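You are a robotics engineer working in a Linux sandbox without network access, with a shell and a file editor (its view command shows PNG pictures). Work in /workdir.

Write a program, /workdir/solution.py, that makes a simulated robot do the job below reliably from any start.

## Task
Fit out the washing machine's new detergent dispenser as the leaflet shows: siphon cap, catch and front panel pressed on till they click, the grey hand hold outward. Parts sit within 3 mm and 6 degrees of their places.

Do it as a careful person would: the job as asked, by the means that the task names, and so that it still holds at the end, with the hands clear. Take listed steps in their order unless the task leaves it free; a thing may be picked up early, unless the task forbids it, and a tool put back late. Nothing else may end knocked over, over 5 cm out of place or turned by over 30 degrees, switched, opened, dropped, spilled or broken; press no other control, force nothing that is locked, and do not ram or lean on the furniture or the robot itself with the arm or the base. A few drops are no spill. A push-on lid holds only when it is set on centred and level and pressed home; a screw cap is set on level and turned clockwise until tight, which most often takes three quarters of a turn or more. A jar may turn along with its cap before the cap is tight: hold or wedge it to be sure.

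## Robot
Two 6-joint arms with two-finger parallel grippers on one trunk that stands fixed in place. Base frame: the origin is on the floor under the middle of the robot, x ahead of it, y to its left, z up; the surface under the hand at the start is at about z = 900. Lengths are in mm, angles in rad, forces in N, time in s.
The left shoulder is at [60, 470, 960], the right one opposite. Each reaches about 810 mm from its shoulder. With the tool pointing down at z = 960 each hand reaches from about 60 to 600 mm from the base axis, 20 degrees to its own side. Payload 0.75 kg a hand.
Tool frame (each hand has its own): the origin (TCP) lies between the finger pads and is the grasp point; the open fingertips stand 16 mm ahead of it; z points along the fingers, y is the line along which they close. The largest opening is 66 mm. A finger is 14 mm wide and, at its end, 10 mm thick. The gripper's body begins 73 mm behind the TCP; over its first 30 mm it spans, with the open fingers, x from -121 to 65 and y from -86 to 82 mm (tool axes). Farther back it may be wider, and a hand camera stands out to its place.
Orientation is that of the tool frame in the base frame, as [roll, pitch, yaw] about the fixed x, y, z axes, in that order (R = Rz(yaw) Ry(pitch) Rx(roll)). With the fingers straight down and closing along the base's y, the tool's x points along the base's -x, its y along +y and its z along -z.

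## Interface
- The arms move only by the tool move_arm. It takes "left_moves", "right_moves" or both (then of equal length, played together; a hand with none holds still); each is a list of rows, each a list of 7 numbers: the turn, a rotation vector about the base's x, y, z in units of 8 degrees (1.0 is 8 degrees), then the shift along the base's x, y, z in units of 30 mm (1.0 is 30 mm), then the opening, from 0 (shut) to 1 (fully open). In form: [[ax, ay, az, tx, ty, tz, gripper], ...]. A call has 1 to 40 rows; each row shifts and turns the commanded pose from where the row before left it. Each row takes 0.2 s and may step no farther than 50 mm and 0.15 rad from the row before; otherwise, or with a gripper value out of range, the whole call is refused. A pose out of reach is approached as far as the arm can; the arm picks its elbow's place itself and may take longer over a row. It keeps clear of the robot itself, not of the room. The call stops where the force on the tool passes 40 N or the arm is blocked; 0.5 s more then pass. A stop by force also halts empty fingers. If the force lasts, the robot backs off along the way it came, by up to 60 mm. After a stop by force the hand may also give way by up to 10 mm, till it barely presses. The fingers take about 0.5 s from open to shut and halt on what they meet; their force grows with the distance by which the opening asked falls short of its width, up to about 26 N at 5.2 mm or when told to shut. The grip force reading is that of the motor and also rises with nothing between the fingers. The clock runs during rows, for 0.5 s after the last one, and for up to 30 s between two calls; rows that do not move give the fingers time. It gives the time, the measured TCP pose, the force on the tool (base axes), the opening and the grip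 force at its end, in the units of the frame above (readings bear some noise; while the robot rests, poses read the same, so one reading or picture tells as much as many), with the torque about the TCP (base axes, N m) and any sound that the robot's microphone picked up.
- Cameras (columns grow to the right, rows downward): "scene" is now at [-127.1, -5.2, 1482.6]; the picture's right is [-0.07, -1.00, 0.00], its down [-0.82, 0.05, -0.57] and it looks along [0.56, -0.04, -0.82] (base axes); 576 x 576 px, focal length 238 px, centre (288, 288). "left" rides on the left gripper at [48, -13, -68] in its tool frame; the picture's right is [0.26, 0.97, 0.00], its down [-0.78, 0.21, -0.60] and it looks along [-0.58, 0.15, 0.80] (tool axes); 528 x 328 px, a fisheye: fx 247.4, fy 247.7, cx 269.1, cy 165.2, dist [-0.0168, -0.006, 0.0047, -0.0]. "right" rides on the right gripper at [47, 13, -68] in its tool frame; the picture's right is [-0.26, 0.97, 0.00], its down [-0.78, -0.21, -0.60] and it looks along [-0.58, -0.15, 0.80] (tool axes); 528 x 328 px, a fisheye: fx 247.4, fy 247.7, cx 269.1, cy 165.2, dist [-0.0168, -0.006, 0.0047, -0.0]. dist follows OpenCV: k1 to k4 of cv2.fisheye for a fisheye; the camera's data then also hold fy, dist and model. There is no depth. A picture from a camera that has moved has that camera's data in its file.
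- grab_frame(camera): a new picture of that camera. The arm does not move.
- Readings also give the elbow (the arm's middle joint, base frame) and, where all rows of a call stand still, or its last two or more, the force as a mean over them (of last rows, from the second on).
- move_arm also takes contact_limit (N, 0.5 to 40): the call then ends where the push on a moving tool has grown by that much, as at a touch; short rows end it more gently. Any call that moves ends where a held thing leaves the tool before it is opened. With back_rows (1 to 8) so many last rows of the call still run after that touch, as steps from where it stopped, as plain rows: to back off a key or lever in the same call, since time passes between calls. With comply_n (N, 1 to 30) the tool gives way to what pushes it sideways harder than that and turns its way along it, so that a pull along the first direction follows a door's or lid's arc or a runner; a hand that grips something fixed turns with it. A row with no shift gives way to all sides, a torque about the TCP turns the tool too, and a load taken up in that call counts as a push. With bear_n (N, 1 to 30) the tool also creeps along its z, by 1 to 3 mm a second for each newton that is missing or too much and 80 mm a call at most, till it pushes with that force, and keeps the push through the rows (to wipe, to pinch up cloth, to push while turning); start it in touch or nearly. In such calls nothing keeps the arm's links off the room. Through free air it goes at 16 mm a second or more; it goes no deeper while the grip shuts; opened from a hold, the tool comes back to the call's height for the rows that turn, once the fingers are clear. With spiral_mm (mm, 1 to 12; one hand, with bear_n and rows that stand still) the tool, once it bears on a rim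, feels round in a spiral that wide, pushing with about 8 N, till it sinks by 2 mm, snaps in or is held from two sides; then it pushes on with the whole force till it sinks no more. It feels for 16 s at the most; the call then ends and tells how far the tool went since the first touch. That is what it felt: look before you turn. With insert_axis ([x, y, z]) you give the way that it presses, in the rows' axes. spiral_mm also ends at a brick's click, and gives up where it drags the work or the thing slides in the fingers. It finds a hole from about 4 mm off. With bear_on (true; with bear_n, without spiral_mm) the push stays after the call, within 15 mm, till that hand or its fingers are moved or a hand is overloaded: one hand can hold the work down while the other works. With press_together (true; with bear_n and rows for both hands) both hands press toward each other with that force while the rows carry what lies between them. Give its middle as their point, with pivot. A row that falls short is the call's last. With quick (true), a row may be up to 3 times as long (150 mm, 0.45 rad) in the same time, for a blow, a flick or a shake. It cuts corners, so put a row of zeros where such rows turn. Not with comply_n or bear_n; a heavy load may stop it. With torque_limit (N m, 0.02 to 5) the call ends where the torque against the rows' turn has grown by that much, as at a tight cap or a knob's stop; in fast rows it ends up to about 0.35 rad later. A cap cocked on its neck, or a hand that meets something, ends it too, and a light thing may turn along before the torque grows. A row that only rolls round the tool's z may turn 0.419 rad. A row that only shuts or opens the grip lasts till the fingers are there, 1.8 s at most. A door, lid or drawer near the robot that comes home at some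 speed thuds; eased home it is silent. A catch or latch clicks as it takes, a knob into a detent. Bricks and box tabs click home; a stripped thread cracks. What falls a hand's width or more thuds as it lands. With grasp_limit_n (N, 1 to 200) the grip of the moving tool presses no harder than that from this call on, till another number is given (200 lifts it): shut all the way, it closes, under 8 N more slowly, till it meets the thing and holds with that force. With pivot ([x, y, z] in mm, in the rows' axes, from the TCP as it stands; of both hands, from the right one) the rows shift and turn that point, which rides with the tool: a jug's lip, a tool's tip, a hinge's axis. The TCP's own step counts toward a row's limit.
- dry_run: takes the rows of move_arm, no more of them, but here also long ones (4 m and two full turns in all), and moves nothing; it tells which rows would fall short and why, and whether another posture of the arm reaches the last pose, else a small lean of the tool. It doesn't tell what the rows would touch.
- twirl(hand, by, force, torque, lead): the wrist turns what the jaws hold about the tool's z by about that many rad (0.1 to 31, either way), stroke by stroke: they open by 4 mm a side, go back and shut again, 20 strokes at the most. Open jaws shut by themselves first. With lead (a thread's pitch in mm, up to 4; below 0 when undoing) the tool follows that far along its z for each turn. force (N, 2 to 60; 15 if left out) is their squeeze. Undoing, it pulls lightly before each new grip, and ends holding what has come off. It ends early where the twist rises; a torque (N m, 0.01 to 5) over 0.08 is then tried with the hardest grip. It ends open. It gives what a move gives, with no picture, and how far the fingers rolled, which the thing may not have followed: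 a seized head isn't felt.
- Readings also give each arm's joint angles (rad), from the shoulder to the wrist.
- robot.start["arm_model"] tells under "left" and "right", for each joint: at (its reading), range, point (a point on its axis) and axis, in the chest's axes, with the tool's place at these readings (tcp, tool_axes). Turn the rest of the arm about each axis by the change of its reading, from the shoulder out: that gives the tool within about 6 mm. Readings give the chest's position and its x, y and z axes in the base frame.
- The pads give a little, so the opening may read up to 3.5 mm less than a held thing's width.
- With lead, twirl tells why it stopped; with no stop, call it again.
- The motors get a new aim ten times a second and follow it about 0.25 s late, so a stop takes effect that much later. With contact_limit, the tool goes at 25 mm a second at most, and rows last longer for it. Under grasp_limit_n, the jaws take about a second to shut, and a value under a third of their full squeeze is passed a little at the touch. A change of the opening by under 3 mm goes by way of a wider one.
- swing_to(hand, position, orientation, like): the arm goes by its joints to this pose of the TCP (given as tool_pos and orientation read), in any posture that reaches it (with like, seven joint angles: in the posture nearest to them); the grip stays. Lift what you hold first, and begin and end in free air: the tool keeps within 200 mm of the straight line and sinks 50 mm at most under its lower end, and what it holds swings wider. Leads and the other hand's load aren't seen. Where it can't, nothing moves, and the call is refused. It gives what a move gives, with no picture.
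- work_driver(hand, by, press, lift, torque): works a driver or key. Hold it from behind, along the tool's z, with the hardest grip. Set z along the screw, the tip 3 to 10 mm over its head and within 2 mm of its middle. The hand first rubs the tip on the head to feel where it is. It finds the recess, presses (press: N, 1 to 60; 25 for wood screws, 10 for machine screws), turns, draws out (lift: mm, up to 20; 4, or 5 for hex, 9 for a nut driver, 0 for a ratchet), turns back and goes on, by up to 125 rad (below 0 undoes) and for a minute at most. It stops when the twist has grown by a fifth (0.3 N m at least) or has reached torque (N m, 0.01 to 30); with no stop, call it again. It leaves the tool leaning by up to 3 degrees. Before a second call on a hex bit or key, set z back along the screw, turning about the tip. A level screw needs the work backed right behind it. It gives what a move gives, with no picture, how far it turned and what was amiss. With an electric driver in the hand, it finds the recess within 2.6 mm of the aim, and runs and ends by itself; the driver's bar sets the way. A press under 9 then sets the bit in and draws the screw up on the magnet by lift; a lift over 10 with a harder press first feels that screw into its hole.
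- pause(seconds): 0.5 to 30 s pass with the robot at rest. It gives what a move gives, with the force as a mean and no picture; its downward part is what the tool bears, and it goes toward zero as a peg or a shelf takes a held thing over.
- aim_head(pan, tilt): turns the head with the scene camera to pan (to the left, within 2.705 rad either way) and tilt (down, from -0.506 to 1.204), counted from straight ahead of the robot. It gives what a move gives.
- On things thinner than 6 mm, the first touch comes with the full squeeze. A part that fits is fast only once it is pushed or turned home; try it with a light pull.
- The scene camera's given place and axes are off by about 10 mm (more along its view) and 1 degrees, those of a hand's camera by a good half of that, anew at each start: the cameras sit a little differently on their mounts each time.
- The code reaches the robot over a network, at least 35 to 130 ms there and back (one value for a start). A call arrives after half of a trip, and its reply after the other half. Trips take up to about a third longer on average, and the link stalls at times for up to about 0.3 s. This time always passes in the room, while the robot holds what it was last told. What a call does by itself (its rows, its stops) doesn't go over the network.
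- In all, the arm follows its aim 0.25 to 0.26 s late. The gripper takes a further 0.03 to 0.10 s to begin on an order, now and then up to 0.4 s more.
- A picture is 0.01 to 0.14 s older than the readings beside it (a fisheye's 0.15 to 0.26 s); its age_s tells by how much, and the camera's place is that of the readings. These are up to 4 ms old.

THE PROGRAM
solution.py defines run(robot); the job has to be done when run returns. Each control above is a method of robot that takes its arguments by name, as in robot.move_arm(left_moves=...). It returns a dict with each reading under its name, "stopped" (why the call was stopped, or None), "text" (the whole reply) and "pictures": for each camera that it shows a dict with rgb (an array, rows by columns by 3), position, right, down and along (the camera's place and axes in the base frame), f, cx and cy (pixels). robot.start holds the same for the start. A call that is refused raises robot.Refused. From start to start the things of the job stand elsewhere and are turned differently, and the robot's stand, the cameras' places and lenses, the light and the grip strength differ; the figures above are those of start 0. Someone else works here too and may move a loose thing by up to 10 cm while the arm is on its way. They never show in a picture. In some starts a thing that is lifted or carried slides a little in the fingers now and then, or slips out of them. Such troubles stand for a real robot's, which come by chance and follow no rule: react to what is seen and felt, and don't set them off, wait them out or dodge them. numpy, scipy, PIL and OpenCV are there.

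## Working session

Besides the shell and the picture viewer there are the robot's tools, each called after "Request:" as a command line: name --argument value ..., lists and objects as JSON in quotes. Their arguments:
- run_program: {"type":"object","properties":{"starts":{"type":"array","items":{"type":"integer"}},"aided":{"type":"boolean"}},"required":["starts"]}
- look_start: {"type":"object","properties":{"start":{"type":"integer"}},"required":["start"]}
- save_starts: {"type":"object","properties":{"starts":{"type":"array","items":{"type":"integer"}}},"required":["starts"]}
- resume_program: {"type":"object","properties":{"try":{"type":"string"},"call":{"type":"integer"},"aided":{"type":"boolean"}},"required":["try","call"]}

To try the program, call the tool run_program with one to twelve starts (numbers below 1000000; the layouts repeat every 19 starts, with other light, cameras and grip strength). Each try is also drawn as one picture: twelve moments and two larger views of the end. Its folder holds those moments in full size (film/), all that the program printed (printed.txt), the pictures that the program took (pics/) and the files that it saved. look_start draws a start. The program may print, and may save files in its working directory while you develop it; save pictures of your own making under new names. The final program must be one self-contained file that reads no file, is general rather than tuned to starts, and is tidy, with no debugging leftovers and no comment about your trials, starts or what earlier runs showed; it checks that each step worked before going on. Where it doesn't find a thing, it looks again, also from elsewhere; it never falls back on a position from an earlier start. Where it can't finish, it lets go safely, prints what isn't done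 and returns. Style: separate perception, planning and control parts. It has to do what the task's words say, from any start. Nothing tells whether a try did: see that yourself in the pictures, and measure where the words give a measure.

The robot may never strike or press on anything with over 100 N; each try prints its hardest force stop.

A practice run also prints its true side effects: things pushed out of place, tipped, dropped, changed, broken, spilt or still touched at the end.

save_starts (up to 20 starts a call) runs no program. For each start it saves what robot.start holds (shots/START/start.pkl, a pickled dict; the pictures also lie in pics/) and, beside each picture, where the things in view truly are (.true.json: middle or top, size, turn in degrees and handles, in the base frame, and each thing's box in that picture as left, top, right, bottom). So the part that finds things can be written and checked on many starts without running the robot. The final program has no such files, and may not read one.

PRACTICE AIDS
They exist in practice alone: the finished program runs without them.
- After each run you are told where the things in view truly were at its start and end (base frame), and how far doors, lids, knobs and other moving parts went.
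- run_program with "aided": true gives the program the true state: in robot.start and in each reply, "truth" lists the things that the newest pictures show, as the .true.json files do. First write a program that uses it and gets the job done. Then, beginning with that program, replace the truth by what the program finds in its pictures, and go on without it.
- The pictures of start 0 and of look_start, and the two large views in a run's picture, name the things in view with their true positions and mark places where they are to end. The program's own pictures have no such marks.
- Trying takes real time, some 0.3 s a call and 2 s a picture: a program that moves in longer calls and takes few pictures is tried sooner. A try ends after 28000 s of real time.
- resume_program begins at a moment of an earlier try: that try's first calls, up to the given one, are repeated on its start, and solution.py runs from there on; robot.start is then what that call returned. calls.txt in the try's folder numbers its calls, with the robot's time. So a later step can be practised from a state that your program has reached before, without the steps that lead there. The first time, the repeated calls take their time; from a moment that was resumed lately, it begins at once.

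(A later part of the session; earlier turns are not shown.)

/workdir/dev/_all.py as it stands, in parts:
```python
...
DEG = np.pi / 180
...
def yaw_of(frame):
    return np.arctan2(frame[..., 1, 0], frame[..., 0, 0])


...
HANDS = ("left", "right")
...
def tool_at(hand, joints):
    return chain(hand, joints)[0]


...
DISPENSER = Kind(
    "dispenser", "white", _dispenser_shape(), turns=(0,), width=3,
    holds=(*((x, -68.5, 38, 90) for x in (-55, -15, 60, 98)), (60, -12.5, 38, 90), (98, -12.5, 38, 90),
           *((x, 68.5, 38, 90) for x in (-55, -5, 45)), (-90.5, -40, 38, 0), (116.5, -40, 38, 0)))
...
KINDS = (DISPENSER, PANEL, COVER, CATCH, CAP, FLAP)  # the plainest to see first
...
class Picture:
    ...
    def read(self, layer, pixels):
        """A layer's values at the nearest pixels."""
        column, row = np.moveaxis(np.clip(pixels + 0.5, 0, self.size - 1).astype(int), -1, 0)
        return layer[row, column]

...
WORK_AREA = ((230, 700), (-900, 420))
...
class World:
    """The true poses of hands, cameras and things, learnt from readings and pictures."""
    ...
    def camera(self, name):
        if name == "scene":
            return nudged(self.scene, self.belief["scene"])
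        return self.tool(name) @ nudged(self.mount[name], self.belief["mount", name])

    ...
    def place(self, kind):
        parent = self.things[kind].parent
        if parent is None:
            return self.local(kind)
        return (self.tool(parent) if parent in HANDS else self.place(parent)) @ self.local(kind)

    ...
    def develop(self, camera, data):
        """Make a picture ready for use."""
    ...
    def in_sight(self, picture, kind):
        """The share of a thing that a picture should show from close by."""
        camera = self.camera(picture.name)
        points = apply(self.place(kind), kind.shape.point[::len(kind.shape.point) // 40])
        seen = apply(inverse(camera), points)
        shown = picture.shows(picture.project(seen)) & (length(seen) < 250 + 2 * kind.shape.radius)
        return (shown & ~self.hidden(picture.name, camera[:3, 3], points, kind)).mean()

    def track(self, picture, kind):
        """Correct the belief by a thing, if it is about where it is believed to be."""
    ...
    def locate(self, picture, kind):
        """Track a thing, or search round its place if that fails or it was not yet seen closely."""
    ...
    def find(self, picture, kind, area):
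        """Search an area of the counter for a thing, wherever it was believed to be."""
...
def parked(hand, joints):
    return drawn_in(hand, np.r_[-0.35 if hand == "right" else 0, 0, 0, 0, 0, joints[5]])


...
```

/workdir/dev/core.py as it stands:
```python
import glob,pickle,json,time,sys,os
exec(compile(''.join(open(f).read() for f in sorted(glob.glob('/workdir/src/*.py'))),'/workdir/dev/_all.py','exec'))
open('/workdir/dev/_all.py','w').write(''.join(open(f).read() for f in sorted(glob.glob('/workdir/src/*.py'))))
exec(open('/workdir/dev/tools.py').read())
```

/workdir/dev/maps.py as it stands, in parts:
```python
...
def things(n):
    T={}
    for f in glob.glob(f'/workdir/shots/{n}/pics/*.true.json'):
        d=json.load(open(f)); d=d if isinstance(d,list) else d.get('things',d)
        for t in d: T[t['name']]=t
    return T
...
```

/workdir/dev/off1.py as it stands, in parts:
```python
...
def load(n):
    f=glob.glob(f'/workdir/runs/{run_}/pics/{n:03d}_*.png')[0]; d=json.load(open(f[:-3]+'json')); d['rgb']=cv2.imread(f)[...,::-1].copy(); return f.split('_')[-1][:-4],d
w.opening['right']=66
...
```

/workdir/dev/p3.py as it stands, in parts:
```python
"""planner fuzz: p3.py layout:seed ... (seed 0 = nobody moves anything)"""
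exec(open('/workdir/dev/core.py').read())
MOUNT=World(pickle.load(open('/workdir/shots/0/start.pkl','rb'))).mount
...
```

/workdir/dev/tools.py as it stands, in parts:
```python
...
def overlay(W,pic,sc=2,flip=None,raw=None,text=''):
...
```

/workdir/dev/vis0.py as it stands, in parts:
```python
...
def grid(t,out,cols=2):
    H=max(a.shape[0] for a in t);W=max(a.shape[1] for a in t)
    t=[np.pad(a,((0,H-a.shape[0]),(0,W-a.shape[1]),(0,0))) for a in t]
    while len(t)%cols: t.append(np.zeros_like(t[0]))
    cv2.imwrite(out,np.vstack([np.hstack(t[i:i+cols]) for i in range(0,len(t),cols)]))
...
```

```bash
cd /workdir && cat src/d_pictures.py src/f_counter.py
```

```text
# =============================================================================
# Perception: pictures
# =============================================================================
# For each colour, the mix of white-balanced red, green and blue that sets it off.
MIXES = {"blue": (-0.5, 0, 0.5), "green": (-0.45, 0.9, -0.45), "purple": (0, -0.9, 0.9),
         "white": (-1.36, 0, 1.8), "dark": (-0.3, -0.3, -0.3)}
WHITE_TINT = np.array([0.28, -0.03])  # white against the wood: blueness and greenness
GOOD_FIT, SURE_FIT = 0.5, 0.82


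def ramp(value, low, high):
    return np.clip((value - low) / (high - low), 0, 1)


class Picture:
    """One picture with its lens. Points are given in the camera's frame."""

    def __init__(self, name, data):
        self.name = name
        axes = np.array([data["right"], data["down"], data["along"]], float).T
        self.read_pose = pose(data["position"], Rotation.from_matrix(axes).as_matrix())
        self.focal = np.array([data["f"], data.get("fy", data["f"])])
        self.centre = np.array([data["cx"], data["cy"]])
        self.bend = data.get("dist")
        self.rgb = cv2.GaussianBlur(data["rgb"].astype(np.float32), (0, 0), 0.6)
        self.size = np.array(self.rgb.shape[1::-1])
        red, green, blue = np.moveaxis(np.log(self.rgb + 6), -1, 0)
        self.tint = np.stack([blue - red, green - (red + blue) / 2], -1)
        self.shade = self.rgb.mean(-1)
        self.shade /= np.percentile(self.shade, 80)
        self.share, self.layers = {}, {}
        self.explained = np.zeros(self.shade.shape, bool)  # pixels of the job's own things

    def balance(self, wood):
        """Sort the pixels into colours, given the tint of the counter's wood."""
        u, v = np.moveaxis(self.tint - wood, -1, 0).astype(np.float32)
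        lit = ramp(self.shade, 0.3, 0.45)
        plain, bluish = lit * (1 - ramp(np.abs(v), 0.08, 0.18)), ramp(np.abs(u), 0.07, 0.15)
        self.share = {"wood": plain * (1 - bluish),
                      "white": plain * bluish * (u > 0) * (1 - ramp(u, 0.5, 0.7)),
                      "blue": ramp(u, 0.5, 0.85) * ramp(v, -0.25, -0.15),
                      "green": ramp(v, 0.15, 0.4) * ramp(u, 0, 0.15),
                      "purple": ramp(-v, 0.12, 0.25) * ramp(u, 0.2, 0.35),
                      "cloth": ramp(-v, 0.12, 0.25) * (1 - ramp(u, 0.2, 0.35)),
                      "dark": 1 - lit}
        u, v = wood + WHITE_TINT
        around = cv2.GaussianBlur(self.rgb.mean(-1), (0, 0), 8) + 0.3 * np.percentile(self.rgb, 80)
        balanced = self.rgb * np.exp([u / 2, -v, -u / 2]) * 1.3 / around[..., None]
        self.layers = {colour: np.dstack([balanced @ mix, self.shade]).astype(np.float32)
                       for colour, mix in MIXES.items()}

    def project(self, points):
        if self.bend is None:
            return points[..., :2] / np.maximum(points[..., 2:], 1) * self.focal + self.centre
        radius = length(points[..., :2]) + 1e-9
        angle = np.arctan2(radius, points[..., 2])
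        angle = np.where(angle < 1.07, angle * np.polyval([*self.bend[::-1], 1], angle ** 2), 9)
        return points[..., :2] * (angle / radius)[..., None] * self.focal + self.centre

    def shows(self, pixels, border=3):
        return ((pixels >= border) & (pixels < self.size - 1 - border)).all(-1)

    def read(self, layer, pixels):
        """A layer's values at the nearest pixels."""
        column, row = np.moveaxis(np.clip(pixels + 0.5, 0, self.size - 1).astype(int), -1, 0)
        return layer[row, column]

    def cover(self, points, grow=0):
        """The pixels inside the hull of some points."""
        mask = np.zeros(self.shade.shape, np.uint8)
        pixels = self.project(points)
        pixels = pixels[self.shows(pixels, -300)]
        if len(pixels) > 2:
            cv2.fillConvexPoly(mask, cv2.convexHull(np.rint(pixels).astype(np.int32)), 1)
        return cv2.dilate(mask, np.ones((2 * grow + 1, 2 * grow + 1))) > 0

    def filling(self, points, colour, ignored):
        """How well a colour fills the hull of some points, with bare wood all round it."""
        inside, around = self.cover(points), self.cover(points, 5) & ~self.cover(points, 1)
        inside, around = inside & ~ignored, around & ~ignored
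        own, wood = self.share[colour], self.share["wood"]
        return own[inside].sum() / (inside.sum() + 1) + (wood - own)[around].sum() / (around.sum() + 1)


def hand_hold_agrees(picture, place, hidden):
    """Up to 1 if the panel, placed so, has its grey hand hold where the picture has it, and
    down to -1 if that is on the other side. hidden tells which points other things hide."""
    eye, vote = inverse(place)[:3, 3], 0.0
    for side in (-1, 1):
        facing = side * eye[0] > 0.3 * eye[2]
        if side * eye[0] < -0.12 * eye[2]:
            continue
        spots = ((13.5, 55), (9, 20)) if facing else ((13, 57), (0, 68))
        lines = apply(place, [[(side * x, y, z) for y in range(-42, 43, 6)] for x, z in spots])
        pixels = picture.project(lines)
        hold, white = picture.read(picture.shade, pixels)
        telling = (picture.shows(pixels) & ~hidden(lines.reshape(-1, 3)).reshape(2, -1)).all(0)
        wood = picture.read(picture.share["wood"], pixels[0])
        grey = ramp(-hold / (white + 0.01), -0.85, -0.65) * (1 - wood)
        vote -= side * (2 * grey - 1)[telling & (white > 0.3)].sum() / len(telling)
    return np.clip(vote, -1, 1)


class Probe:
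    """Where the picture has edges, across each edge of a shape placed before the camera."""

    def __init__(self, picture, edges, colour, place, reach):
        points = apply(place, edges.point)
        pixels = picture.project(points)
        shown = picture.shows(pixels)
        edges, points, pixels = edges[shown], points[shown], pixels[shown]
        self.count = len(edges)
        if not self.count:
            return
        # How each pixel moves when its point moves along the camera's axes.
        flow = (picture.project(points[:, None] + 0.01 * np.eye(3)) - pixels[:, None]) / 0.01
        along, inward = (np.einsum("ij,ijk->ik", way @ place[:3, :3].T, flow)
                         for way in (edges.tangent, edges.inward))
        along = unit(along)
        across = along[:, ::-1] * (-1, 1)
        across *= np.where((across * inward).sum(1) < 0, -1, 1)[:, None]
        by_shift = np.einsum("ijk,ik->ij", flow, across)
        # The last column lets all outlines swell or shrink a little, as blur makes them.
        self.slopes = np.c_[by_shift, np.cross(points - place[:3, 3], by_shift), np.ones(len(edges))]

        stations = np.arange(-reach - 1, reach + 1.1, 0.5)
        lines = pixels[:, None] + stations[:, None] * across[:, None]
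        profile = sum(cv2.remap(picture.layers[colour], np.float32(lines + side * along[:, None]),
                                None, cv2.INTER_LINEAR, borderMode=cv2.BORDER_REPLICATE)
                      for side in (-1.5, 0, 1.5)) / 3
        tinted, shaded = np.moveaxis(profile[:, 2:] - profile[:, :-2], -1, 0)
        outermost, of_top = edges.outermost[:, None], edges.of_top[:, None]
        lit_top = of_top & (colour == "white")
        inner = np.where(lit_top, np.maximum(shaded, -0.3 * shaded), 0.6 * np.abs(shaded))
        rise = np.where(outermost, np.maximum(tinted, 0) + 0.3 * np.abs(shaded), inner)
        before, here, after = rise[:, :-2], rise[:, 1:-1], rise[:, 2:]
        peak = (here > before) & (here >= after)
        between_stations = 0.25 * (before - after) / np.minimum(before + after - 2 * here, -1e-6)
        self.offsets = np.where(peak, stations[2:-2] + between_stations, 0)
        self.strength = np.where(peak, here ** 2 / (here ** 2 + 0.04 ** 2), 0)
        self.telling = edges.outermost | (edges.of_top & (colour == "white"))

    def likelihood(self, step, width):
        miss = self.offsets - (self.slopes @ step)[:, None]
        return self.strength * np.exp(-0.5 * (miss / width) ** 2)


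@dataclass
class Match:
    """How well a shape fits a picture."""
    place: np.ndarray  # in the camera's frame
    covariance: np.ndarray
    quality: float  # about the share of its outlines that lie on edges of the picture
    surprise: float  # squared standard deviations from the guess
    count: int

    @property
    def merit(self):
        return self.quality - 0.002 * self.surprise


def fit_edges(picture, edges, colour, guess, prior, place, widths):
    """Draw a shape from place onto the picture's edges, looking ever less widely for them."""
    known = np.diag(np.full(7, 0.25 ** -2))
    known[:6, :6] = np.linalg.inv(prior)
    for width in widths:
        probe = Probe(picture, edges, colour, place, np.ceil(2.5 * width))
        if probe.count < 8:
            return Match(place, prior, 0, 0, 0)
        step, strayed = np.zeros(7), np.r_[step_between(guess, place), 0]
        for _ in range(5):
            likelihood = probe.likelihood(step, width)
            total = likelihood.sum(1)
            weight = total / (total + 0.25) * np.where(probe.telling, 1, 0.4) / (2 * width ** 2)
            target = (likelihood * probe.offsets).sum(1) / (total + 1e-9)
            weighted = probe.slopes.T * weight
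            information = weighted @ probe.slopes + known
            step = np.linalg.solve(information, weighted @ target - known @ strayed)
        place = nudged(place, step[:6])
    agreement = probe.likelihood(step, 1.0).max(1)[probe.telling]
    strayed = step_between(guess, place)
    return Match(place, np.linalg.inv(information)[:6, :6], agreement.sum() / (len(agreement) + 2),
                 strayed @ known[:6, :6] @ strayed, probe.count)


def match_shape(picture, edges_at, colour, guess, prior, effort=1):
    """The best fit near a guess; edges_at gives the edges in sight for a place."""
    def best_from(starts, edges, widths):
        few = edges[::len(edges) // 150 + 1]
        rough = max((fit_edges(picture, few, colour, guess, prior, start, widths)
                     for start in starts), key=lambda match: match.merit)
        edges = edges_at(rough.place)
        return fit_edges(picture, edges, colour, guess, prior, rough.place, (1.5, 1, 0.8)), edges

    edges = edges_at(guess)
    if len(edges) < 8:
        return Match(guess, prior, 0, 0, 0)
    steps = np.random.default_rng(0).multivariate_normal(np.zeros(6), prior, 24 * effort)
    starts = np.array([guess] + [nudged(guess, 1.2 * step) for step in steps])
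    pixels = picture.project(apply(starts, edges.point[::max(1, len(edges) // 12)]))
    doubt = np.median(length(pixels[1:] - pixels[0]))
    widths = (6, 3.5, 2, 1.2) if doubt > 5 else (3.5, 2, 1.2)
    match, edges = best_from(starts[:effort * int(np.clip(1.5 * doubt, 2, 25))], edges, widths)
    # A fit may catch on the wrong one of some parallel edges, so try it shifted along them.
    while doubt > 4 and match.count and match.quality < SURE_FIT:
        hops = [shifted(match.place, axis * hop * np.sqrt(axis @ prior[:3, :3] @ axis))
                for axis in match.place[:3, :3].T for hop in (-1.8, -1.1, -0.5, 0.5, 1.1, 1.8)]
        other, edges = best_from(hops, edges, widths[-3:])
        if other.merit < match.merit + 0.02:
            break
        match = other
    return match


def likely_places(picture, from_base, kind, rest, area, ignored, count=3):
    """Places in an area of the counter where a thing, resting so, would cover its colour
    and little more. Pixels that are ignored tell nothing either way."""
    shape, own = kind.shape, picture.share[kind.colour] * ~ignored
    pace = np.clip(shape.radius / 14, 3, 8)
    spots = np.stack(np.meshgrid(*(np.arange(low, high, pace) for low, high in area),
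                                 COUNTER + apply(rest, shape.middle)[2]), -1).reshape(-1, 3)
    pixels = picture.project(apply(from_base, spots))
    spots = spots[picture.shows(pixels) & (picture.read(own, pixels) > 0.4)]
    if not len(spots):
        return []

    inside = apply(rest, shape.samples(36, inset=1.5 if kind.colour != "white" else 2.5))
    inside = inside[inside[:, 2] > 3 * kind.rest]
    corners = apply(rest, shape.corners)
    low, high = corners.min(0), corners.max(0)
    gap = 3 + 1.5 * np.median(length(apply(from_base, spots))) / picture.focal[0]
    ring = np.array([(x, y, z) for z in (0, high[2]) for x, y in itertools.product(
        *(np.linspace(a - gap, b + gap, 5) for a, b in zip(low[:2], high[:2])))
        if not (low[0] - gap < x < high[0] + gap and low[1] - gap < y < high[1] + gap)])
    inner = np.where(ignored, 0.3, own)
    outer = np.where(ignored, -0.1, 0.3 * picture.share["wood"] - own)

    yaws = np.arange(0, np.pi, max(5 * DEG, 1.5 * pace / length(high - low) * 2))
    scores = np.zeros((len(yaws), len(spots)))
    for score, yaw in zip(scores, yaws):
        places = from_base @ on_counter(spots[:, 0], spots[:, 1], yaw)
        pixels = picture.project(apply(places, inside))
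        score += np.where(picture.shows(pixels), picture.read(inner, pixels), 0.3).mean(1)
        good = score > 0.45
        around = picture.read(outer, picture.project(apply(places[good], ring)))
        score[good] += around.reshape(-1, 2, len(ring) // 2).max(1).mean(1)
    found = []
    while len(found) < count and scores.max() > 0.5:
        turned, at = np.unravel_index(scores.argmax(), scores.shape)
        found.append(on_counter(*spots[at, :2], yaws[turned]) @ rest)
        alike = np.abs(wrapped(2 * (yaws - yaws[turned]))) < 50 * DEG
        scores[np.ix_(alike | (len(kind.turns) > 2), length(spots - spots[at]) < 25)] = 0
    return found


class Counter:
    """Where the counter ends and what else stands on it, as a scene picture shows it.
    A wary map takes more things for tall, and asks for more room beside them."""
    PACE = 10.0
    AXES = np.arange(150, 900, PACE), np.arange(-1000, 900, PACE), COUNTER + np.arange(0, 450, PACE)
    LIP = 8.0  # the counter's front face makes it seem to reach this much nearer
    FLAT, TALL, LEAFLET_WIDTH = 2, 28, 25  # in cells
    LEAFLET_SLOPE = 1.9

    def __init__(self, world, picture, wary):
        self.low, self.margin = (8, 12.0) if wary else (12, -8.0)
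        from_base = inverse(world.camera("scene"))
        for kind in world.things:
            picture.explained |= picture.cover(
                apply(from_base @ world.place(kind), kind.shape.outline), 4)
        wood, cloth, other = self._sort(picture)
        cells = np.stack(np.meshgrid(*self.AXES, indexing="ij"), -1)
        pixels = picture.project(apply(from_base, cells))
        ahead = pixels[:, np.abs(self.AXES[1] + 100) < 300, 0]
        self.edge = self._edge(picture.read(wood | picture.explained, ahead).mean(1))
        height = self._heights(picture.read(other, pixels), picture.read(cloth, pixels[:, :, 0]))
        free = np.arange(len(self.AXES[2])) >= height[..., None]
        self.room = distance_transform_edt(free, self.PACE) - self.PACE / 2

    @staticmethod
    def _sort(picture):
        """The pixels of bare wood, of cloth, and of other things that are not the job's."""
        unknown = ~picture.explained
        wood, cloth = (cv2.medianBlur(np.float32(picture.share[colour]), 3)
                       for colour in ("wood", "cloth"))
        plainly = cv2.erode(np.uint8((wood + cloth < 0.35) & unknown), np.ones((4, 4)))
        wood, cloth = wood > 0.6, cloth > 0.6
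        other = cv2.morphologyEx(np.uint8(~wood & ~cloth & unknown), cv2.MORPH_CLOSE, np.ones((7, 7)))
        other = cv2.morphologyEx(other, cv2.MORPH_OPEN, np.ones((4, 4))) > 0
        return wood, cloth & unknown, other & (cv2.dilate(plainly, np.ones((25, 13))) > 0) & unknown

    def _edge(self, bare):
        """Where the wood begins, from its share in each row of cells."""
        first = np.argmax((bare > 0.5)[:-7] & (np.convolve(bare, np.ones(8), "valid") > 4))
        return self.AXES[0][first + 2] + self.LIP - self.PACE * (
            0.5 + np.minimum(2 * bare[max(first - 1, 0):first + 2], 1).sum())

    def _heights(self, covered, cloth):
        """How high things stand on each cell. A thing is no higher than its upright is covered,
        and a low one covers as much again by its depth; but a tall one may be of clear glass."""
        height = np.logical_and.accumulate(covered, axis=2).sum(2)
        height[self.AXES[0] < self.edge + 30] = 0
        tall = cv2.dilate(np.uint8(height > self.low), np.ones((9, 9))) > 0
        tall &= height > self.FLAT
        # What is tall and wide, near the front, is the leaflet: it leans back from its foot.
        foot = tall.argmax(0)
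        near = tall.any(0) & (self.AXES[0][foot] < self.edge + 150)
        leaflet = cv2.morphologyEx(np.uint8(near)[None], cv2.MORPH_OPEN,
                                   np.ones((1, self.LEAFLET_WIDTH)))
        leaning = self.LEAFLET_SLOPE * (np.arange(len(height))[:, None] - foot + 3)
        top = np.minimum(np.where(leaflet, leaning, np.inf), self.TALL)
        height = np.where(tall, top, np.maximum(height / 2, np.minimum(height, self.FLAT)))
        return np.maximum(height, self.FLAT * (cloth & (self.AXES[0] > self.edge + 30)[:, None]))

    def distance(self, points):
        """How far the points are from all that stands on the counter besides the job's things."""
        cell = np.rint((points - [axis[0] for axis in self.AXES]) / self.PACE)
        cell = np.clip(cell, 0, np.array(self.room.shape) - 1)
        return self.room[tuple(np.moveaxis(cell.astype(int), -1, 0))]
```

```bash
cd /workdir && cut -c1-170 runs/042_start91/printed.txt | head -70; ls runs/042_start91 runs/042_start91/pics | head -80 | tr '\n' ' '; cat dev/replay.py; cat dev/harness.py
```

```text
The right hand moves the front panel.
The right hand moves the dispenser.
Setback: the dispenser is not where it was.
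The right hand moves the dispenser.
The right hand fits the flap.
cpu 52
runs/042_start91: calls.txt events.pkl film film.png log.pkl log.txt pics printed.txt solution.py  runs/042_start91/pics: 000_left.json 000_left.png 000_right.json 000_right.png 000_scene.json 000_scene.png 006_scene.json 006_scene.png 009_left.json 009_left.png 012_right.json 012_right.png 015_right.json 015_right.png 018_right.json 018_right.png 021_right.json 021_right.png 026_right.json 026_right.png 029_right.json 029_right.png 032_right.json 032_right.png 036_right.json 036_right.png 038_right.json 038_right.png 046_right.json 046_right.png 050_right.json 050_right.png 055_left.json 055_left.png 061_right.json 061_right.png 063_right.json 063_right.png 066_right.json 066_right.png 073_right.json 073_right.png 077_right.json 077_right.png 079_right.json 079_right.png 083_right.json 083_right.png 087_right.json 087_right.png 090_right.json 090_right.png 092_right.json 092_right.png """replay.py RUN [-p a,b,c (calls to draw)] [-l last] [-z zoom box] [-x extra.py]: feeds recorded events to the present perception."""
import sys,glob
args=sys.argv[1:]; RUN='/workdir/runs/'+args[0]; opt=lambda k,d=None: args[args.index(k)+1] if k in args else d
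src=''.join(open(f).read() for f in sorted(glob.glob('/workdir/src/*.py')))
src=src.replace('def run(robot)','def job(robot)')+'\nimport sys,glob\n'+open('/workdir/dev/tools.py').read()+'\n'+open('/workdir/dev/harness.py').read()
open('/workdir/dev/_all.py','w').write(src); exec(compile(src,'/workdir/dev/_all.py','exec'))
def fat(r):
    r=dict(r)
    if 'pictures' in r: r['pictures']={c:{**p,'rgb':cv2.imdecode(p['rgb'],1)} for c,p in r['pictures'].items()}
    return r
L=pickle.load(open(RUN+'/log.pkl','rb')); EV=pickle.load(open(RUN+'/events.pkl','rb'))
DRAW=[int(x) for x in opt('-p','').split(',') if x]; LAST=int(opt('-l',max(DRAW,default=10**6))); ims={}
def PICS(W,pic,kind,ma):
    if REC.n in DRAW:
        sc=float(opt('-s',2.6)); im=overlay(W,pic,sc,flip=False); b=[int(int(v)*sc) for v in opt('-b','120,0,400,260').split(',')]; im=im[b[1]:b[3],b[0]:b[2]].copy()
        cv2.putText(im,f'{REC.n} {kind} q={ma.quality:.2f}',(4,16),0,.55,(0,255,255),2); ims[REC.n]=im
class Fake: Refused=RuntimeError; start=fat(L[0][2])
Recorder.slim=lambda s,r:None; REC=Recorder(Fake); _hook(); BY={k.name:k for k in (*KINDS,STAND)}; P={}; W=World.__new__(World)
def dec(a,first):
    if a[0]=='K': return BY[a[1]]
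    if a[0]=='P': return P[a[1],a[2]]
    if a[0]=='R': r=fat(L[REC.n][2]); return r['pictures'][first] if isinstance(first,str) else r
    if a[0]=='D': return {dec(k,None):v for k,v in a[1]}
    return a[1]
if opt('-x'): exec(open(opt('-x')).read())
for n,name,a,k in EV:
    if n>LAST: break
    while REC.n<n: REC.n+=1; REC.note(L[REC.n][0],L[REC.n][2])
    if name=='say': say('#',a[0]); continue
    a=[dec(x,a[0][1] if name=='develop' else None) for x in a]
    if name in('track','locate') and a[1] not in W.things: continue
    r=getattr(W,name)(*a,**k)
    if name=='develop': P[r.name,r.n]=r
if ims: grid(list(ims.values()),'/workdir/view/a.png',int(opt('-c',3 if len(ims)>4 else 2)))
if 'after' in globals(): after()

# ---- dev harness
import pickle,time,traceback,json
np.set_printoptions(suppress=True,precision=1,linewidth=190)
LIMIT=10**6
class Enough(BaseException): pass
class Recorder:
    def __init__(s,robot):
        s.robot=robot; s.Refused=robot.Refused; s.start=robot.start; s.log=[('start',{},s.slim(robot.start))]; s.truth={t['name']:t for t in robot.start.get('truth',[])}; s.last=robot.start; s.n=0; s.fresh=[]
    def slim(s,r):
        r=dict(r)
        if 'pictures' in r: r['pictures']={c:{**p,'rgb':cv2.imencode('.png',p['rgb'],[cv2.IMWRITE_PNG_COMPRESSION,1])[1]} for c,p in r['pictures'].items()}
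        return r
    def note(s,name,r):
        if name=='grab_frame': s.fresh=r.get('truth',[]); s.moved(); s.truth.update({t['name']:t for t in s.fresh})
        else:
            s.last=r; extra=[l for l in r['text'].split('\n') if not l.startswith(('time_s','left_','right_','chest','head pan','stops so far','left joints allow','right joints allow'))]
            if extra or r['stopped']: say('!!',extra)
    def moved(s):
        for t in s.fresh:
            o=s.truth.get(t['name'])
            if o and 'centre' in t and not (WORLD and any(TN[k] in t['name'] and (th.parent is not None or k in TOUCHED) for k,th in WORLD[0].things.items())):
                d=np.array(t['centre'])-o['centre']; dy=wrapped((t.get('yaw',0)-o.get('yaw',0))*DEG)/DEG
                if length(d)>5 or abs(dy)>8 and 'siphon' not in t['name']: say('!! TRUTH',t['name'],'moved',d,round(dy),'to',np.array(t['centre']))
        for k in list(TOUCHED):
            if tr_of(s.fresh,k): TOUCHED.discard(k)
    def __getattr__(s,name):
        def call(**k):
            if s.n>=LIMIT: raise Enough()
            r=getattr(s.robot,name)(**k); s.log.append((name,k,s.slim(r))); s.n+=1; s.note(name,r)
            return r
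        return call
WORLD=[]; TOUCHED=set(); REC=None; OUT=None; EVENTS=[]; PICS=None
def say(*a):
    text=' '.join(' '.join(str(x).split()) for x in a).replace('[ ','[')
    if DEPTH[0]==0 and not text.startswith('!!'): EVENTS.append((REC.n,'say',[text],{}))
    print(f"[{REC.n} t={REC.last['time_s']:.0f}]",text,file=OUT,flush=True)
DEPTH=[0]
def _enc(a):
    if isinstance(a,Kind): return ('K',a.name)
    if isinstance(a,Picture): return ('P',a.name,a.n)
    if isinstance(a,dict) and ('rgb' in a or 'time_s' in a): return ('R',)
    if isinstance(a,dict): return ('D',[(_enc(k),v) for k,v in a.items()])
    return ('V',a)
def _hook():
    track0=World.track
    def track(self,picture,kind,*a,**k):
        m0=World._match; got=[]; A0=self.things[kind].anchor
        def m(self,*a,**k): r=m0(self,*a,**k); got.append(r); return r
        World._match=m
        try: ok=track0(self,picture,kind,*a,**k)
        finally: World._match=m0
        g,pr,sl,ma=got[-1] if got else (inverse(self.camera(picture.name))@self.tool(self.things[kind].parent)@A0,0,0,self.last)
        e=tr_err(self,REC.fresh,kind) if REC.fresh else None
        if e is not None and kind is not DISPENSER and self.things[kind].parent is not None and tr_of(REC.fresh,DISPENSER) and length((self.place(kind)-self.place(DISPENSER))[:2,3])<150: e=f'{e} rel {e-tr_err(self,REC.fresh,DISPENSER)}'
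        say(f'see {picture.name[0]} {kind.name[:5]} {"ok" if ok else "NO"} q={ma.quality:.2f} s={ma.surprise:.0f} n={ma.count} d={length(ma.place[:3,3]):.0f}',*([] if e is None else ['err',e]),*(['step',step_between(g,ma.place)*K6] if ma.surprise>8 or self.things[kind].anchor is not A0 else []))
        if PICS is not None: PICS(self,picture,kind,ma)
        return ok
    World.track=track
    def wrap(name):
        f=getattr(World,name)
        def g(self,*a,**k):
            if DEPTH[0]==0: EVENTS.append((REC.n,name,[_enc(x) for x in a],k))
            DEPTH[0]+=1
            try: r=f(self,*a,**k)
            finally: DEPTH[0]-=1
            if name=='develop': r.n=REC.n
            if name=='__init__': WORLD.append(self)
            if name=='detach': TOUCHED.add(a[0])
            return r
        setattr(World,name,g)
    for name in ('__init__','feel','develop','track','locate','find','put','attach','detach','loosen','adjust_scene','seat','forget','has_pivoted'):
        if hasattr(World,name): wrap(name)
def run(robot):
    global REC,OUT
    OUT=open('log.txt','w'); REC=Recorder(robot); _hook(); t=time.process_time()
    try: job(REC)
    except Enough: pass
    except Exception: print(''.join(traceback.format_exc().split('\n')[-8:])[-500:]); traceback.print_exc(file=OUT)
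    print('cpu',round(time.process_time()-t))
    pickle.dump(REC.log,open('log.pkl','wb')); pickle.dump(EVENTS,open('events.pkl','wb'))
```

```bash
cd /workdir && cat runs/041_start91/printed.txt | cut -c1-150 | head -24; ls runs/041_start91/pics | grep png | head -40 | tr '\n' ' '; cat dev/fp.py; cat dev/calls.py; sed -n 1,60p dev/tools.py
```

```text
The right hand moves the front panel.
Setback: the front panel has slipped out.
The left hand moves the dispenser.
Setback: the dispenser is not where it was.
The right hand fits the flap.
Setback: the dispenser is not where it was.
Setback: the flap has slipped out.
Setback: the flap has slipped out.
Setback: the flap has slipped out.
Setback: the flap has slipped out.
Setback: the flap has slipped out.
Setback: the flap has slipped out.
Setback: the flap has slipped out.
Setback: the flap has slipped out.
Setback: the flap has slipped out.
While finishing: the flap has slipped out.
While finishing: the flap has slipped out.
Not fitted: flap, siphon cap, cover, catch, front panel.
000_left.png 000_right.png 000_scene.png 006_scene.png 009_left.png 012_right.png 015_right.png 017_right.png 022_right.png 025_right.png 028_right.png 032_right.png 038_scene.png 041_right.png 047_left.png 052_left.png 057_right.png 059_right.png 064_right.png 067_right.png 071_right.png 073_right.png 075_right.png 078_right.png 080_scene.png 083_right.png 085_right.png 087_right.png 090_scene.png 093_right.png 095_right.png 097_right.png 101_scene.png """fp.py RUN_startN pic ... : sheet of the program's own pictures"""
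import sys,cv2,numpy as np,glob
ims=[]
for a in sys.argv[2:]:
    f=glob.glob(f'/workdir/runs/{sys.argv[1]}/pics/{int(a):03d}_*.png')[0]; im=cv2.imread(f)
    im=cv2.resize(im,(528,328)) if im.shape[0]!=328 else im
    cv2.putText(im,a,(5,20),0,0.7,(0,0,255),2); ims.append(im)
while len(ims)%3: ims.append(0*ims[0])
cv2.imwrite('/workdir/view/p.png',np.vstack([np.hstack(ims[i:i+3]) for i in range(0,len(ims),3)]))
import pickle,numpy as np,sys
np.set_printoptions(suppress=True,precision=1,linewidth=200)
L=pickle.load(open(f'/workdir/runs/{sys.argv[1]}/log.pkl','rb'))
for rg in sys.argv[3:]:
  a,b=map(int,rg.split('-'))
  for i in range(a,b+1):
    n,k,r=L[i]
    if n=='move_arm':
        h='right' if 'right_moves' in k else 'left'
        rows=np.array(k[h+'_moves'])
        print(i,h[0],len(rows),'t',r['time_s'],rows[:,3:6].sum(0)*30,round(rows[-1,6],2),np.array(r[h+'_tool_pos']),np.array(r[h+'_contact_force']),r[h+'_opening'],r[h+'_gripper_force'],[l[:90] for l in r['text'].split('\n') if l.startswith(('heard','stopped'))])
    else: print(i,n,[(t['centre'],t.get('yaw'),t.get('tilt')) for t in r.get('truth',[]) if sys.argv[2] in t['name']])
  print()
np.set_printoptions(suppress=True,precision=2,linewidth=190)
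K6=np.array([1,1,1,57.3,57.3,57.3])
TN={DISPENSER:'white detergent',PANEL:'front panel',COVER:'softener cover',CATCH:'release catch',FLAP:'liquid flap',CAP:'siphon cap',STAND:'flap stand'}
def tr_of(T,kind):
    for t in T:
        if TN[kind] in t['name']: return t
def tr_pose(t,kind):
    if 'yaw' not in t: return None
    return pose([*t['centre'][:2],t['foot_top_z'][0]],about(Z,t['yaw']*DEG))@pose((4,0,0) if kind is PANEL else (0,0,0))
def tr_err(W,T,kind):
    t=tr_of(T,kind)
    if t is None or kind not in W.things: return None
    a,b=tr_pose(t,kind),W.place(kind); per=360/len(kind.turns); dy=((yaw_of(b)-yaw_of(a))/DEG+per/2)%per-per/2
    return np.r_[apply(b,kind.shape.middle*(1,1,kind is not DISPENSER))-[*t['centre'][:2],900 if kind is DISPENSER else (2*t['centre'][2]+sum(t['foot_top_z']))/4],0 if kind is CAP else dy]
def shot_things(n):
    T={}
    for f in glob.glob(f'/workdir/shots/{n}/pics/*.true.json'):
        for t in json.load(open(f))['things']: T[t['name']]=t
    return list(T.values())
COLS={DISPENSER:(0,0,255),PANEL:(0,140,255),STAND:(0,255,255)}
def overlay(W,pic,sc=2,flip=None,raw=None,text=''):
    rgb=pic.rgb if raw is None else raw
    im=cv2.resize(np.ascontiguousarray(rgb[:,:,::-1]).clip(0,255).astype(np.uint8),None,fx=sc,fy=sc,interpolation=cv2.INTER_CUBIC); cam=W.camera(pic.name)
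    def dots(uv,col):
        for u in uv[pic.shows(uv,0)]: cv2.circle(im,(int(round((u[0]+.5)*sc-.5)),int(round((u[1]+.5)*sc-.5))),0 if sc<1.5 else 1,col,-1)
    for k in W.things:
        T=inverse(cam)@W.place(k); e=k.shape.edges_from(inverse(T)[:3,3]); P=apply(T,e.point); P=P[~W.hidden(pic.name,cam[:3,3],apply(cam,P),k)]
        dots(pic.project(P),COLS.get(k,(0,255,255) if k is COVER else (0,0,255)))
    for h in HANDS: dots(pic.project(apply(inverse(cam)@W.tool(h),finger_edges(W.opening[h]).point[::2])),(0,255,0))
    if flip if flip is not None else (pic.name!='scene' and cam[2,1]>0): im=np.ascontiguousarray(im[::-1,::-1])
    cv2.putText(im,text,(4,16),0,.55,(0,0,0),3); cv2.putText(im,text,(4,16),0,.55,(0,255,255),1); return im
def grid(t,out,cols=2):
    H=max(a.shape[0] for a in t);Wd=max(a.shape[1] for a in t)
    t=[np.pad(a,((0,H-a.shape[0]),(0,Wd-a.shape[1]),(0,0))) for a in t]
    while len(t)%cols: t.append(np.zeros_like(t[0]))
    cv2.imwrite(out,np.vstack([np.hstack(t[i:i+cols]) for i in range(0,len(t),cols)]))
```

```bash
cd /workdir && python3 dev/fp.py 041_start91 38 47 52 57 71 73 75 78 80; cut -c1-140 runs/041_start91/calls.txt | sed -n 36,60p; cat runs/041_start91/pics/052_left.json | head -c 700; python3 -c "
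import json,glob
for f in glob.glob('/workdir/shots/91/pics/*scene*.true.json'):
    for t in json.load(open(f))['things']: print(t['name'],t.get('centre'),t.get('yaw'))
"
```

```text
36 96.8 s move_arm
37 97.9 s move_arm
38 101.6 s move_arm
39 101.6 s grab_frame
40 111.5 s move_arm
41 114.5 s move_arm
42 115.7 s move_arm
43 115.8 s grab_frame
44 117.2 s move_arm
45 117.2 s grab_frame
46 118.7 s move_arm
47 119.8 s move_arm
48 120.8 s move_arm
49 120.8 s grab_frame
50 122.5 s move_arm
51 124.9 s move_arm
52 124.9 s grab_frame
53 132.6 s move_arm
54 132.6 s grab_frame
55 136.1 s move_arm
56 136.2 s grab_frame
57 138.7 s move_arm
58 138.7 s grab_frame
59 141.0 s move_arm
60 141.0 s grab_frame
{"position": [277.4, 58.3, 1119.1], "right": [-0.4215, 0.9067, 0.0169], "down": [0.7146, 0.3206, 0.6217], "along": [0.5582, 0.2741, -0.7831], "f": 247.4, "cx": 269.1, "cy": 165.2, "fy": 247.7, "dist": [-0.0168, -0.006, 0.0047, -0.0], "model": "fisheye", "age_s": 0.227}white detergent dispenser [431.0, 58.0, 925.0] -174.0
blue liquid flap [472.0, -542.0, 936.0] -109.0
purple softener cover [502.0, -328.0, 914.0] 27.0
blue siphon cap [495.0, -253.0, 926.0] -82.0
green release catch [332.0, -287.0, 911.0] 15.0
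dispenser front panel [439.0, -137.0, 934.0] 122.0
leaflet [415.0, 405.0, 1033.0] -91.0
spare mop pad [615.0, 447.0, 905.0] None
oven mode dial [249.0, -460.0, 798.0] None
```

View /workdir/view/p.png

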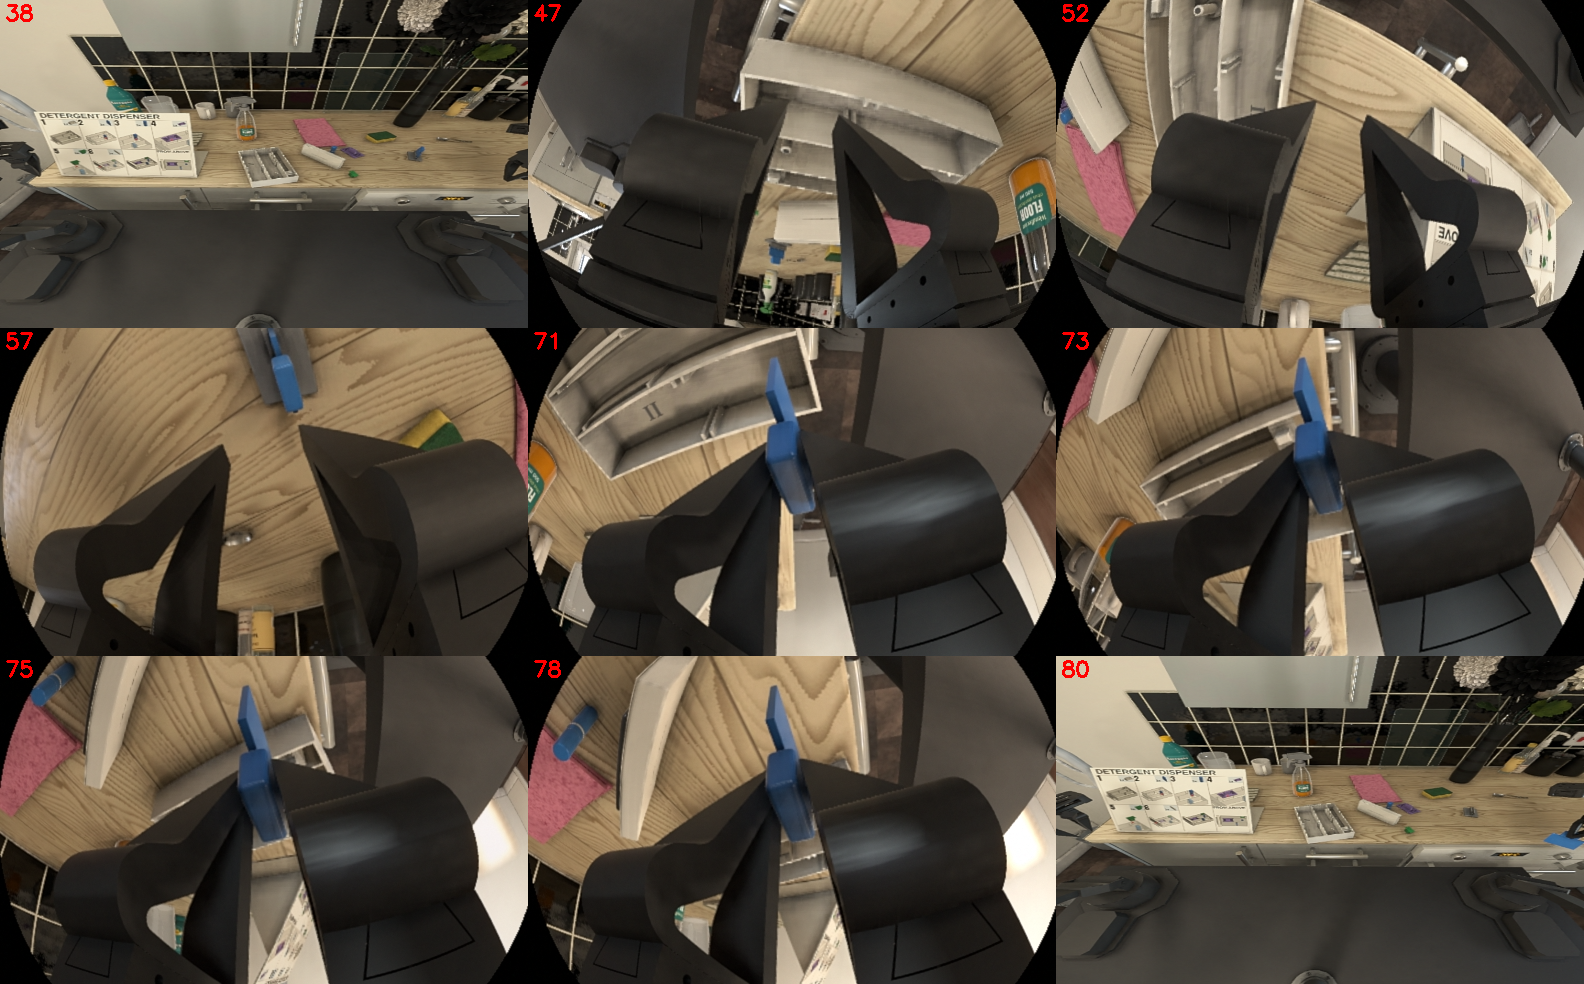

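```bash
cd /workdir && cat > dev/r91.py <<'E'
exec(open('/workdir/dev/core.py').read())
say=lambda *a:None
R='/workdir/runs/041_start91/pics/'
def pic(n):
    f=glob.glob(R+f'{n:03d}_*.png')[0]; d=json.load(open(f[:-3]+'json')); d['rgb']=cv2.imread(f)[...,::-1].copy(); return f.split('_')[-1][:-4],d
S=pickle.load(open('/workdir/shots/91/start.pkl','rb')); W=World(S)
for h in HANDS: W.develop(h,S['pictures'][h])
def show(t): p=W.place(DISPENSER); print(t,p[:2,3],round(yaw_of(p)/DEG),W.things[DISPENSER].seen)
W.reading['left']=tool_at('left',parked('left',np.zeros(6))); W.reading['right']=tool_at('right',parked('right',np.zeros(6)))
p=W.develop(*pic(6))
for k in KINDS: W.find(p,k,W.lost[k])
show('scene')
p=W.develop(*pic(9)); W.locate(p,DISPENSER); show('9')
W.opening['left']=23
p=W.develop(*pic(47)); print(W.track(p,DISPENSER)); show('47'); W.things[DISPENSER].seen=0
p=W.develop(*pic(52)); print('in sight',W.in_sight(p,DISPENSER)); a=overlay(W,p,1.5,flip=False)
m0=World._match
def m(self,*a):
    r=m0(self,*a); q=self.place(a[1]); f=self.camera('left')@r[-1].place; print('  cand',q[:2,3],round(yaw_of(q)/DEG),'->',f[:2,3],round(yaw_of(f)/DEG),round(r[-1].quality,2),round(r[-1].surprise),r[-1].count); return r
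World._match=m
print(W.locate(p,DISPENSER)); show('52'); print('in sight',W.in_sight(p,DISPENSER)); b=overlay(W,p,1.5,flip=False)
grid([a,b],'/workdir/view/a.png')
World._match=m0
W.reading['left']=tool_at('left',parked('left',np.zeros(6)))
p=W.develop(*pic(80)); W.find(p,DISPENSER,WORK_AREA); show('80')
E
python3 dev/r91.py
```

```text
scene [425.87  69.  ] -174 0
9 [414.17  28.15] -172 1
False
47 [414.17  28.15] -172 1
in sight 0.5121951219512195
  cand [306.17 -31.85] 10 -> [293.9 -35.6] 14 0.62 2 371
  cand [306.17 -31.85] -170 -> [315.91 -30.66] -166 0.88 0 287
  cand [394.17 -31.85] 95 -> [348.31   1.09] 90 0.33 15 579
  cand [394.17 -31.85] -85 -> [384.07 -36.55] -76 0.25 3 547
  cand [330.17 -23.85] 25 -> [302.43 -33.72] 14 0.62 4 374
  cand [330.17 -23.85] -155 -> [326.86 -28.04] -166 0.91 2 293
  cand [306.17 -31.85] -170 -> [315.91 -30.66] -166 0.88 0 287
True
52 [312.83 -31.89] -167 1
in sight 0.36585365853658536
80 [384.64  -1.61] -166 0
```

View /workdir/view/a.png

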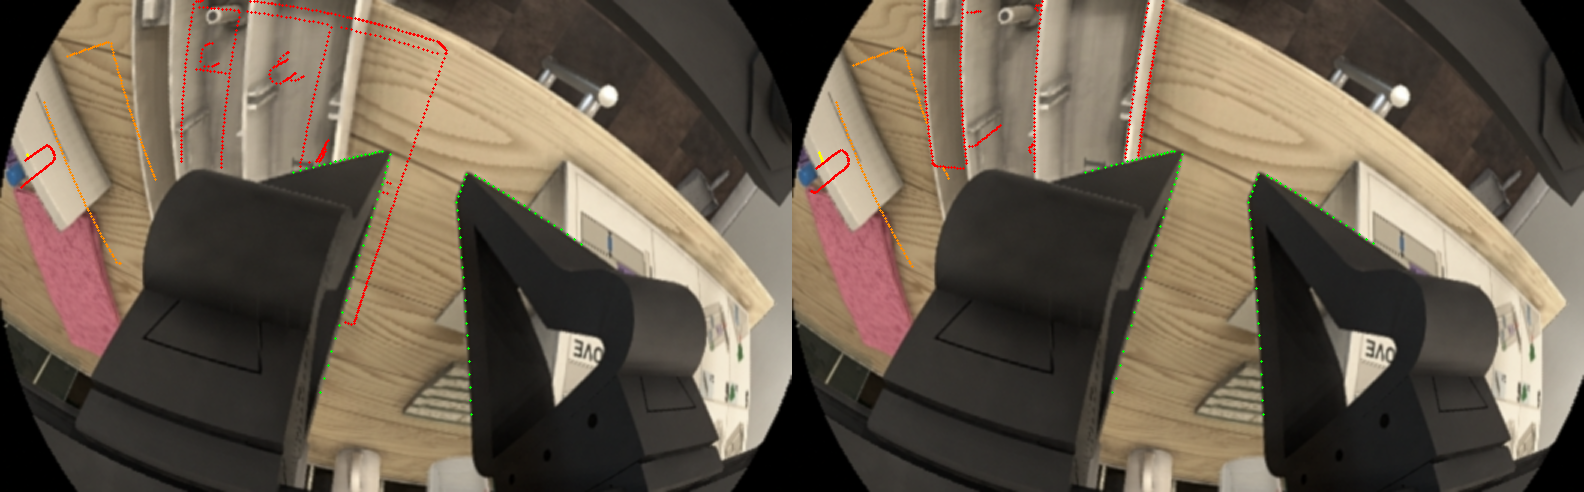

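```bash
cd /workdir && cat runs/041_start86/printed.txt | cut -c1-120 | head -30; grep -n "front\|SETBACK" runs/042_start86/log.txt | cut -c1-150 | head -20; sed -n 1,60p dev/p3.py
```

```text
The left hand moves the siphon cap.
The right hand moves the front panel.
Setback: the front panel is not where it was.
The right hand moves the front panel.
Setback: the front panel is not where it was.
The right hand moves the front panel.
The right hand moves the cover.
Setback: the cover is not where it was.
The right hand moves the cover.
Setback: the cover is not where it was.
The right hand moves the cover.
Setback: the hand did not get to the cover.
The right hand moves the cover.
The right hand moves the catch.
The left hand moves the dispenser.
The right hand fits the flap.
The left hand fits the siphon cap.
The right hand fits the cover.
The right hand fits the catch.
The catch is pressed again.
The right hand fits the front panel.
All parts are fitted.
2:[4 t=11] see s front ok q=0.92 s=0 n=66 d=831 err [-0.5 4.1 -0.2 0.3]
8:[8 t=27] see r front ok q=0.85 s=2 n=222 d=257 err [10.9 -1.7 -0.1 177.7]
13:[10 t=33] see l front NO q=0.89 s=5 n=93 d=332 err [9.7 -3.2 -0.1 176.7]
16:[10 t=33] see s front NO q=0.89 s=7 n=65 d=833 err [9.7 -3.2 -0.1 176.7]
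40:[51 t=109] MOVE front panel right  [433. -240.] 150 lean 24
41:[55 t=125] see r front NO q=0.68 s=1 n=156 d=177 err [3.5 -1.4 -0.1 179.7]
42:[56 t=127] SETBACK the front panel is not where it was
43:[58 t=129] see r front ok q=0.85 s=2 n=210 d=270 err [4.3 -1.8 -0.1 179.7]
46:[58 t=129] MOVE front panel right  [433. -240.] 150 lean 24
47:[60 t=141] see r front NO q=0.66 s=2 n=165 d=214 err [3.3 -0.4 -0.1 179.9]
48:[60 t=141] SETBACK the front panel is not where it was
50:[62 t=146] see r front ok q=0.81 s=1 n=152 d=313 err [-1.1 2.8 -0.2 0.4]
57:[69 t=159] SETBACK the cover is not where it was
"""planner fuzz: p3.py layout:seed ... (seed 0 = nobody moves anything)"""
exec(open('/workdir/dev/core.py').read())
MOUNT=World(pickle.load(open('/workdir/shots/0/start.pkl','rb'))).mount
class FW:
    def __init__(s,places):
        s.things={k:Thing(None,places[k.name]) for k in KINDS}; p=places['flap']; s.things[STAND]=Thing(None,on_counter(*p[:2,3],yaw_of(p))); s.opening=dict.fromkeys(HANDS,40)
        s.mount=MOUNT; s.q={h:parked(h,np.zeros(6)) for h in HANDS}
    def tool(s,h): return tool_at(h,s.q[h])
    def local(s,k): return s.things[k].anchor
    def place(s,k): t=s.things[k]; return t.anchor if t.parent is None else (s.tool(t.parent) if t.parent in HANDS else s.place(t.parent))@t.anchor
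    held_by=World.held_by
def lean(m): return round(np.degrees(np.arccos(-m.grip[2,2])))
def jit(p,rng,a,b): return nudged(p,np.r_[rng.normal(0,a,2),0,0,0,rng.normal(0,b*DEG)])
def shove(W,C,C2,k,rng):
    for _ in range(100):
        p=nudged(W.place(k),np.r_[about(Z,rng.uniform(0,7))[:,0]*rng.uniform(50,100),0,0,rng.normal(0,4*DEG)]); ring=footprint(k,p)
        if ring[:,0].min()<C.edge+5 or C2.distance(ring).min()<-4: continue
        if any(floor_gap(k,p,footprint(o,W.place(o)))<8 or floor_gap(o,W.place(o),ring)<8 for o,t in W.things.items() if o is not k and t.parent is None): continue
        W.things[k]=Thing(None,p); return f'*{k.name[:3]} to {p[0,3]:.0f},{p[1,3]:.0f}'
def way_to(W,C,hand,tool,rise):
    goal=overhead(hand,tool,rise); ob=Obstacles(W,C,hand); w=find_way(ob,W.q[hand],goal); W.q[hand]=goal
    if w is None: return 'NOWAY'
    c=min(ob.clearance(joint_line(a,b)).min() for a,b in zip(w,w[1:])); return f'tight{c:.0f}' if c<5 else ''
PL={}
def play(n,seed,force=None):
    rng=np.random.default_rng([n,seed]); cv,cv2_,places=pickle.load(open(f'/workdir/dev/counters/{n}.pkl','rb')); C=Counter.__new__(Counter); vars(C).update(cv); C2=Counter.__new__(Counter); vars(C2).update(cv2_)
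    W=FW({k:jit(p,rng,2,1) for k,p in places.items()}); P=Planner(W,C.edge); parts=list(PARTS); out=[]; when=rng.integers(0,7) if seed else -1
    for step in range(22):
        if not parts: break
        t=time.time(); m=P.next_move(C,parts); t=time.time()-t
        if 'BOLD' not in out[-3:] and (m is None or not P.can_take(parts[0])): vars(C).update(cv2_); out.append('BOLD'); continue
        if m is None: out.append('NONE'); break
        if force and force(W,step,m): continue
        if step==when:
            loose=[k for k in KINDS if W.things[k].parent is None and k is not FLAP]; k=m.kind if m.kind in loose and rng.random()<.7 else loose[rng.integers(len(loose))]
            out.append(str(shove(W,C,C2,k,rng))); continue
        P.moved[m.kind]+=not m.fits; h=m.hand; o=OTHER[h]; notes=''
        if length(W.q[o]-parked(o,W.q[o]))>.15: notes+=way_to(W,C,o,tool_at(o,parked(o,W.q[o])),0)
        tool=W.place(m.kind)@m.grip; q0=joints_for(h,tool)[2]
        notes+=way_to(W,C,h,tool,75); W.opening[h]=m.kind.width+SLACK; notes+=way_to(W,C,h,tool,HOVER)
        goal=W.place(DISPENSER)@m.goal if m.fits else m.goal
        if m.kind is not DISPENSER and 'NOWAY' not in notes:
            keep=W.things[m.kind]; W.things[m.kind]=Thing(h,inverse(m.grip)); W.opening[h]=m.kind.width
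            notes+=way_to(W,C,h,shifted(goal,m.fits*m.kind.entry*Z)@m.grip,35); W.things[m.kind]=keep
        if 'NOWAY' in notes: P.avoid(m); out.append(f'{m.kind.name[:3]} NOWAY'); W.q[h]=parked(h,W.q[h]); continue
        W.things[m.kind]=Thing(DISPENSER,m.goal) if m.fits else Thing(None,jit(m.goal,rng,4,1.5)); tool=W.place(m.kind)@m.grip; q1=joints_for(h,tool)[2]
        W.q[h]=overhead(h,tool,HOVER); W.opening[h]=m.kind.width+RELEASE
        if m.fits: parts.remove(m.kind); W.things[DISPENSER]=Thing(None,jit(W.place(DISPENSER),rng,2,.7))
        out.append(f"{h[0].upper()}{'' if m.fits else '>'}{m.kind.name[:3]}{lean(m)}"+(f' q{min(q0,q1):.2f}' if min(q0,q1)<.66 else '')+(f' {t:.0f}s' if t>8 else '')+(' '+notes if notes else ''))
    print(f'{n}:{seed}','FAIL' if parts else 'ok',len(out),' '.join(out),flush=True); return W,C,P,parts
if sys.argv[1:]:
    for a in sys.argv[1:]: play(*map(int,a.split(':')))
```

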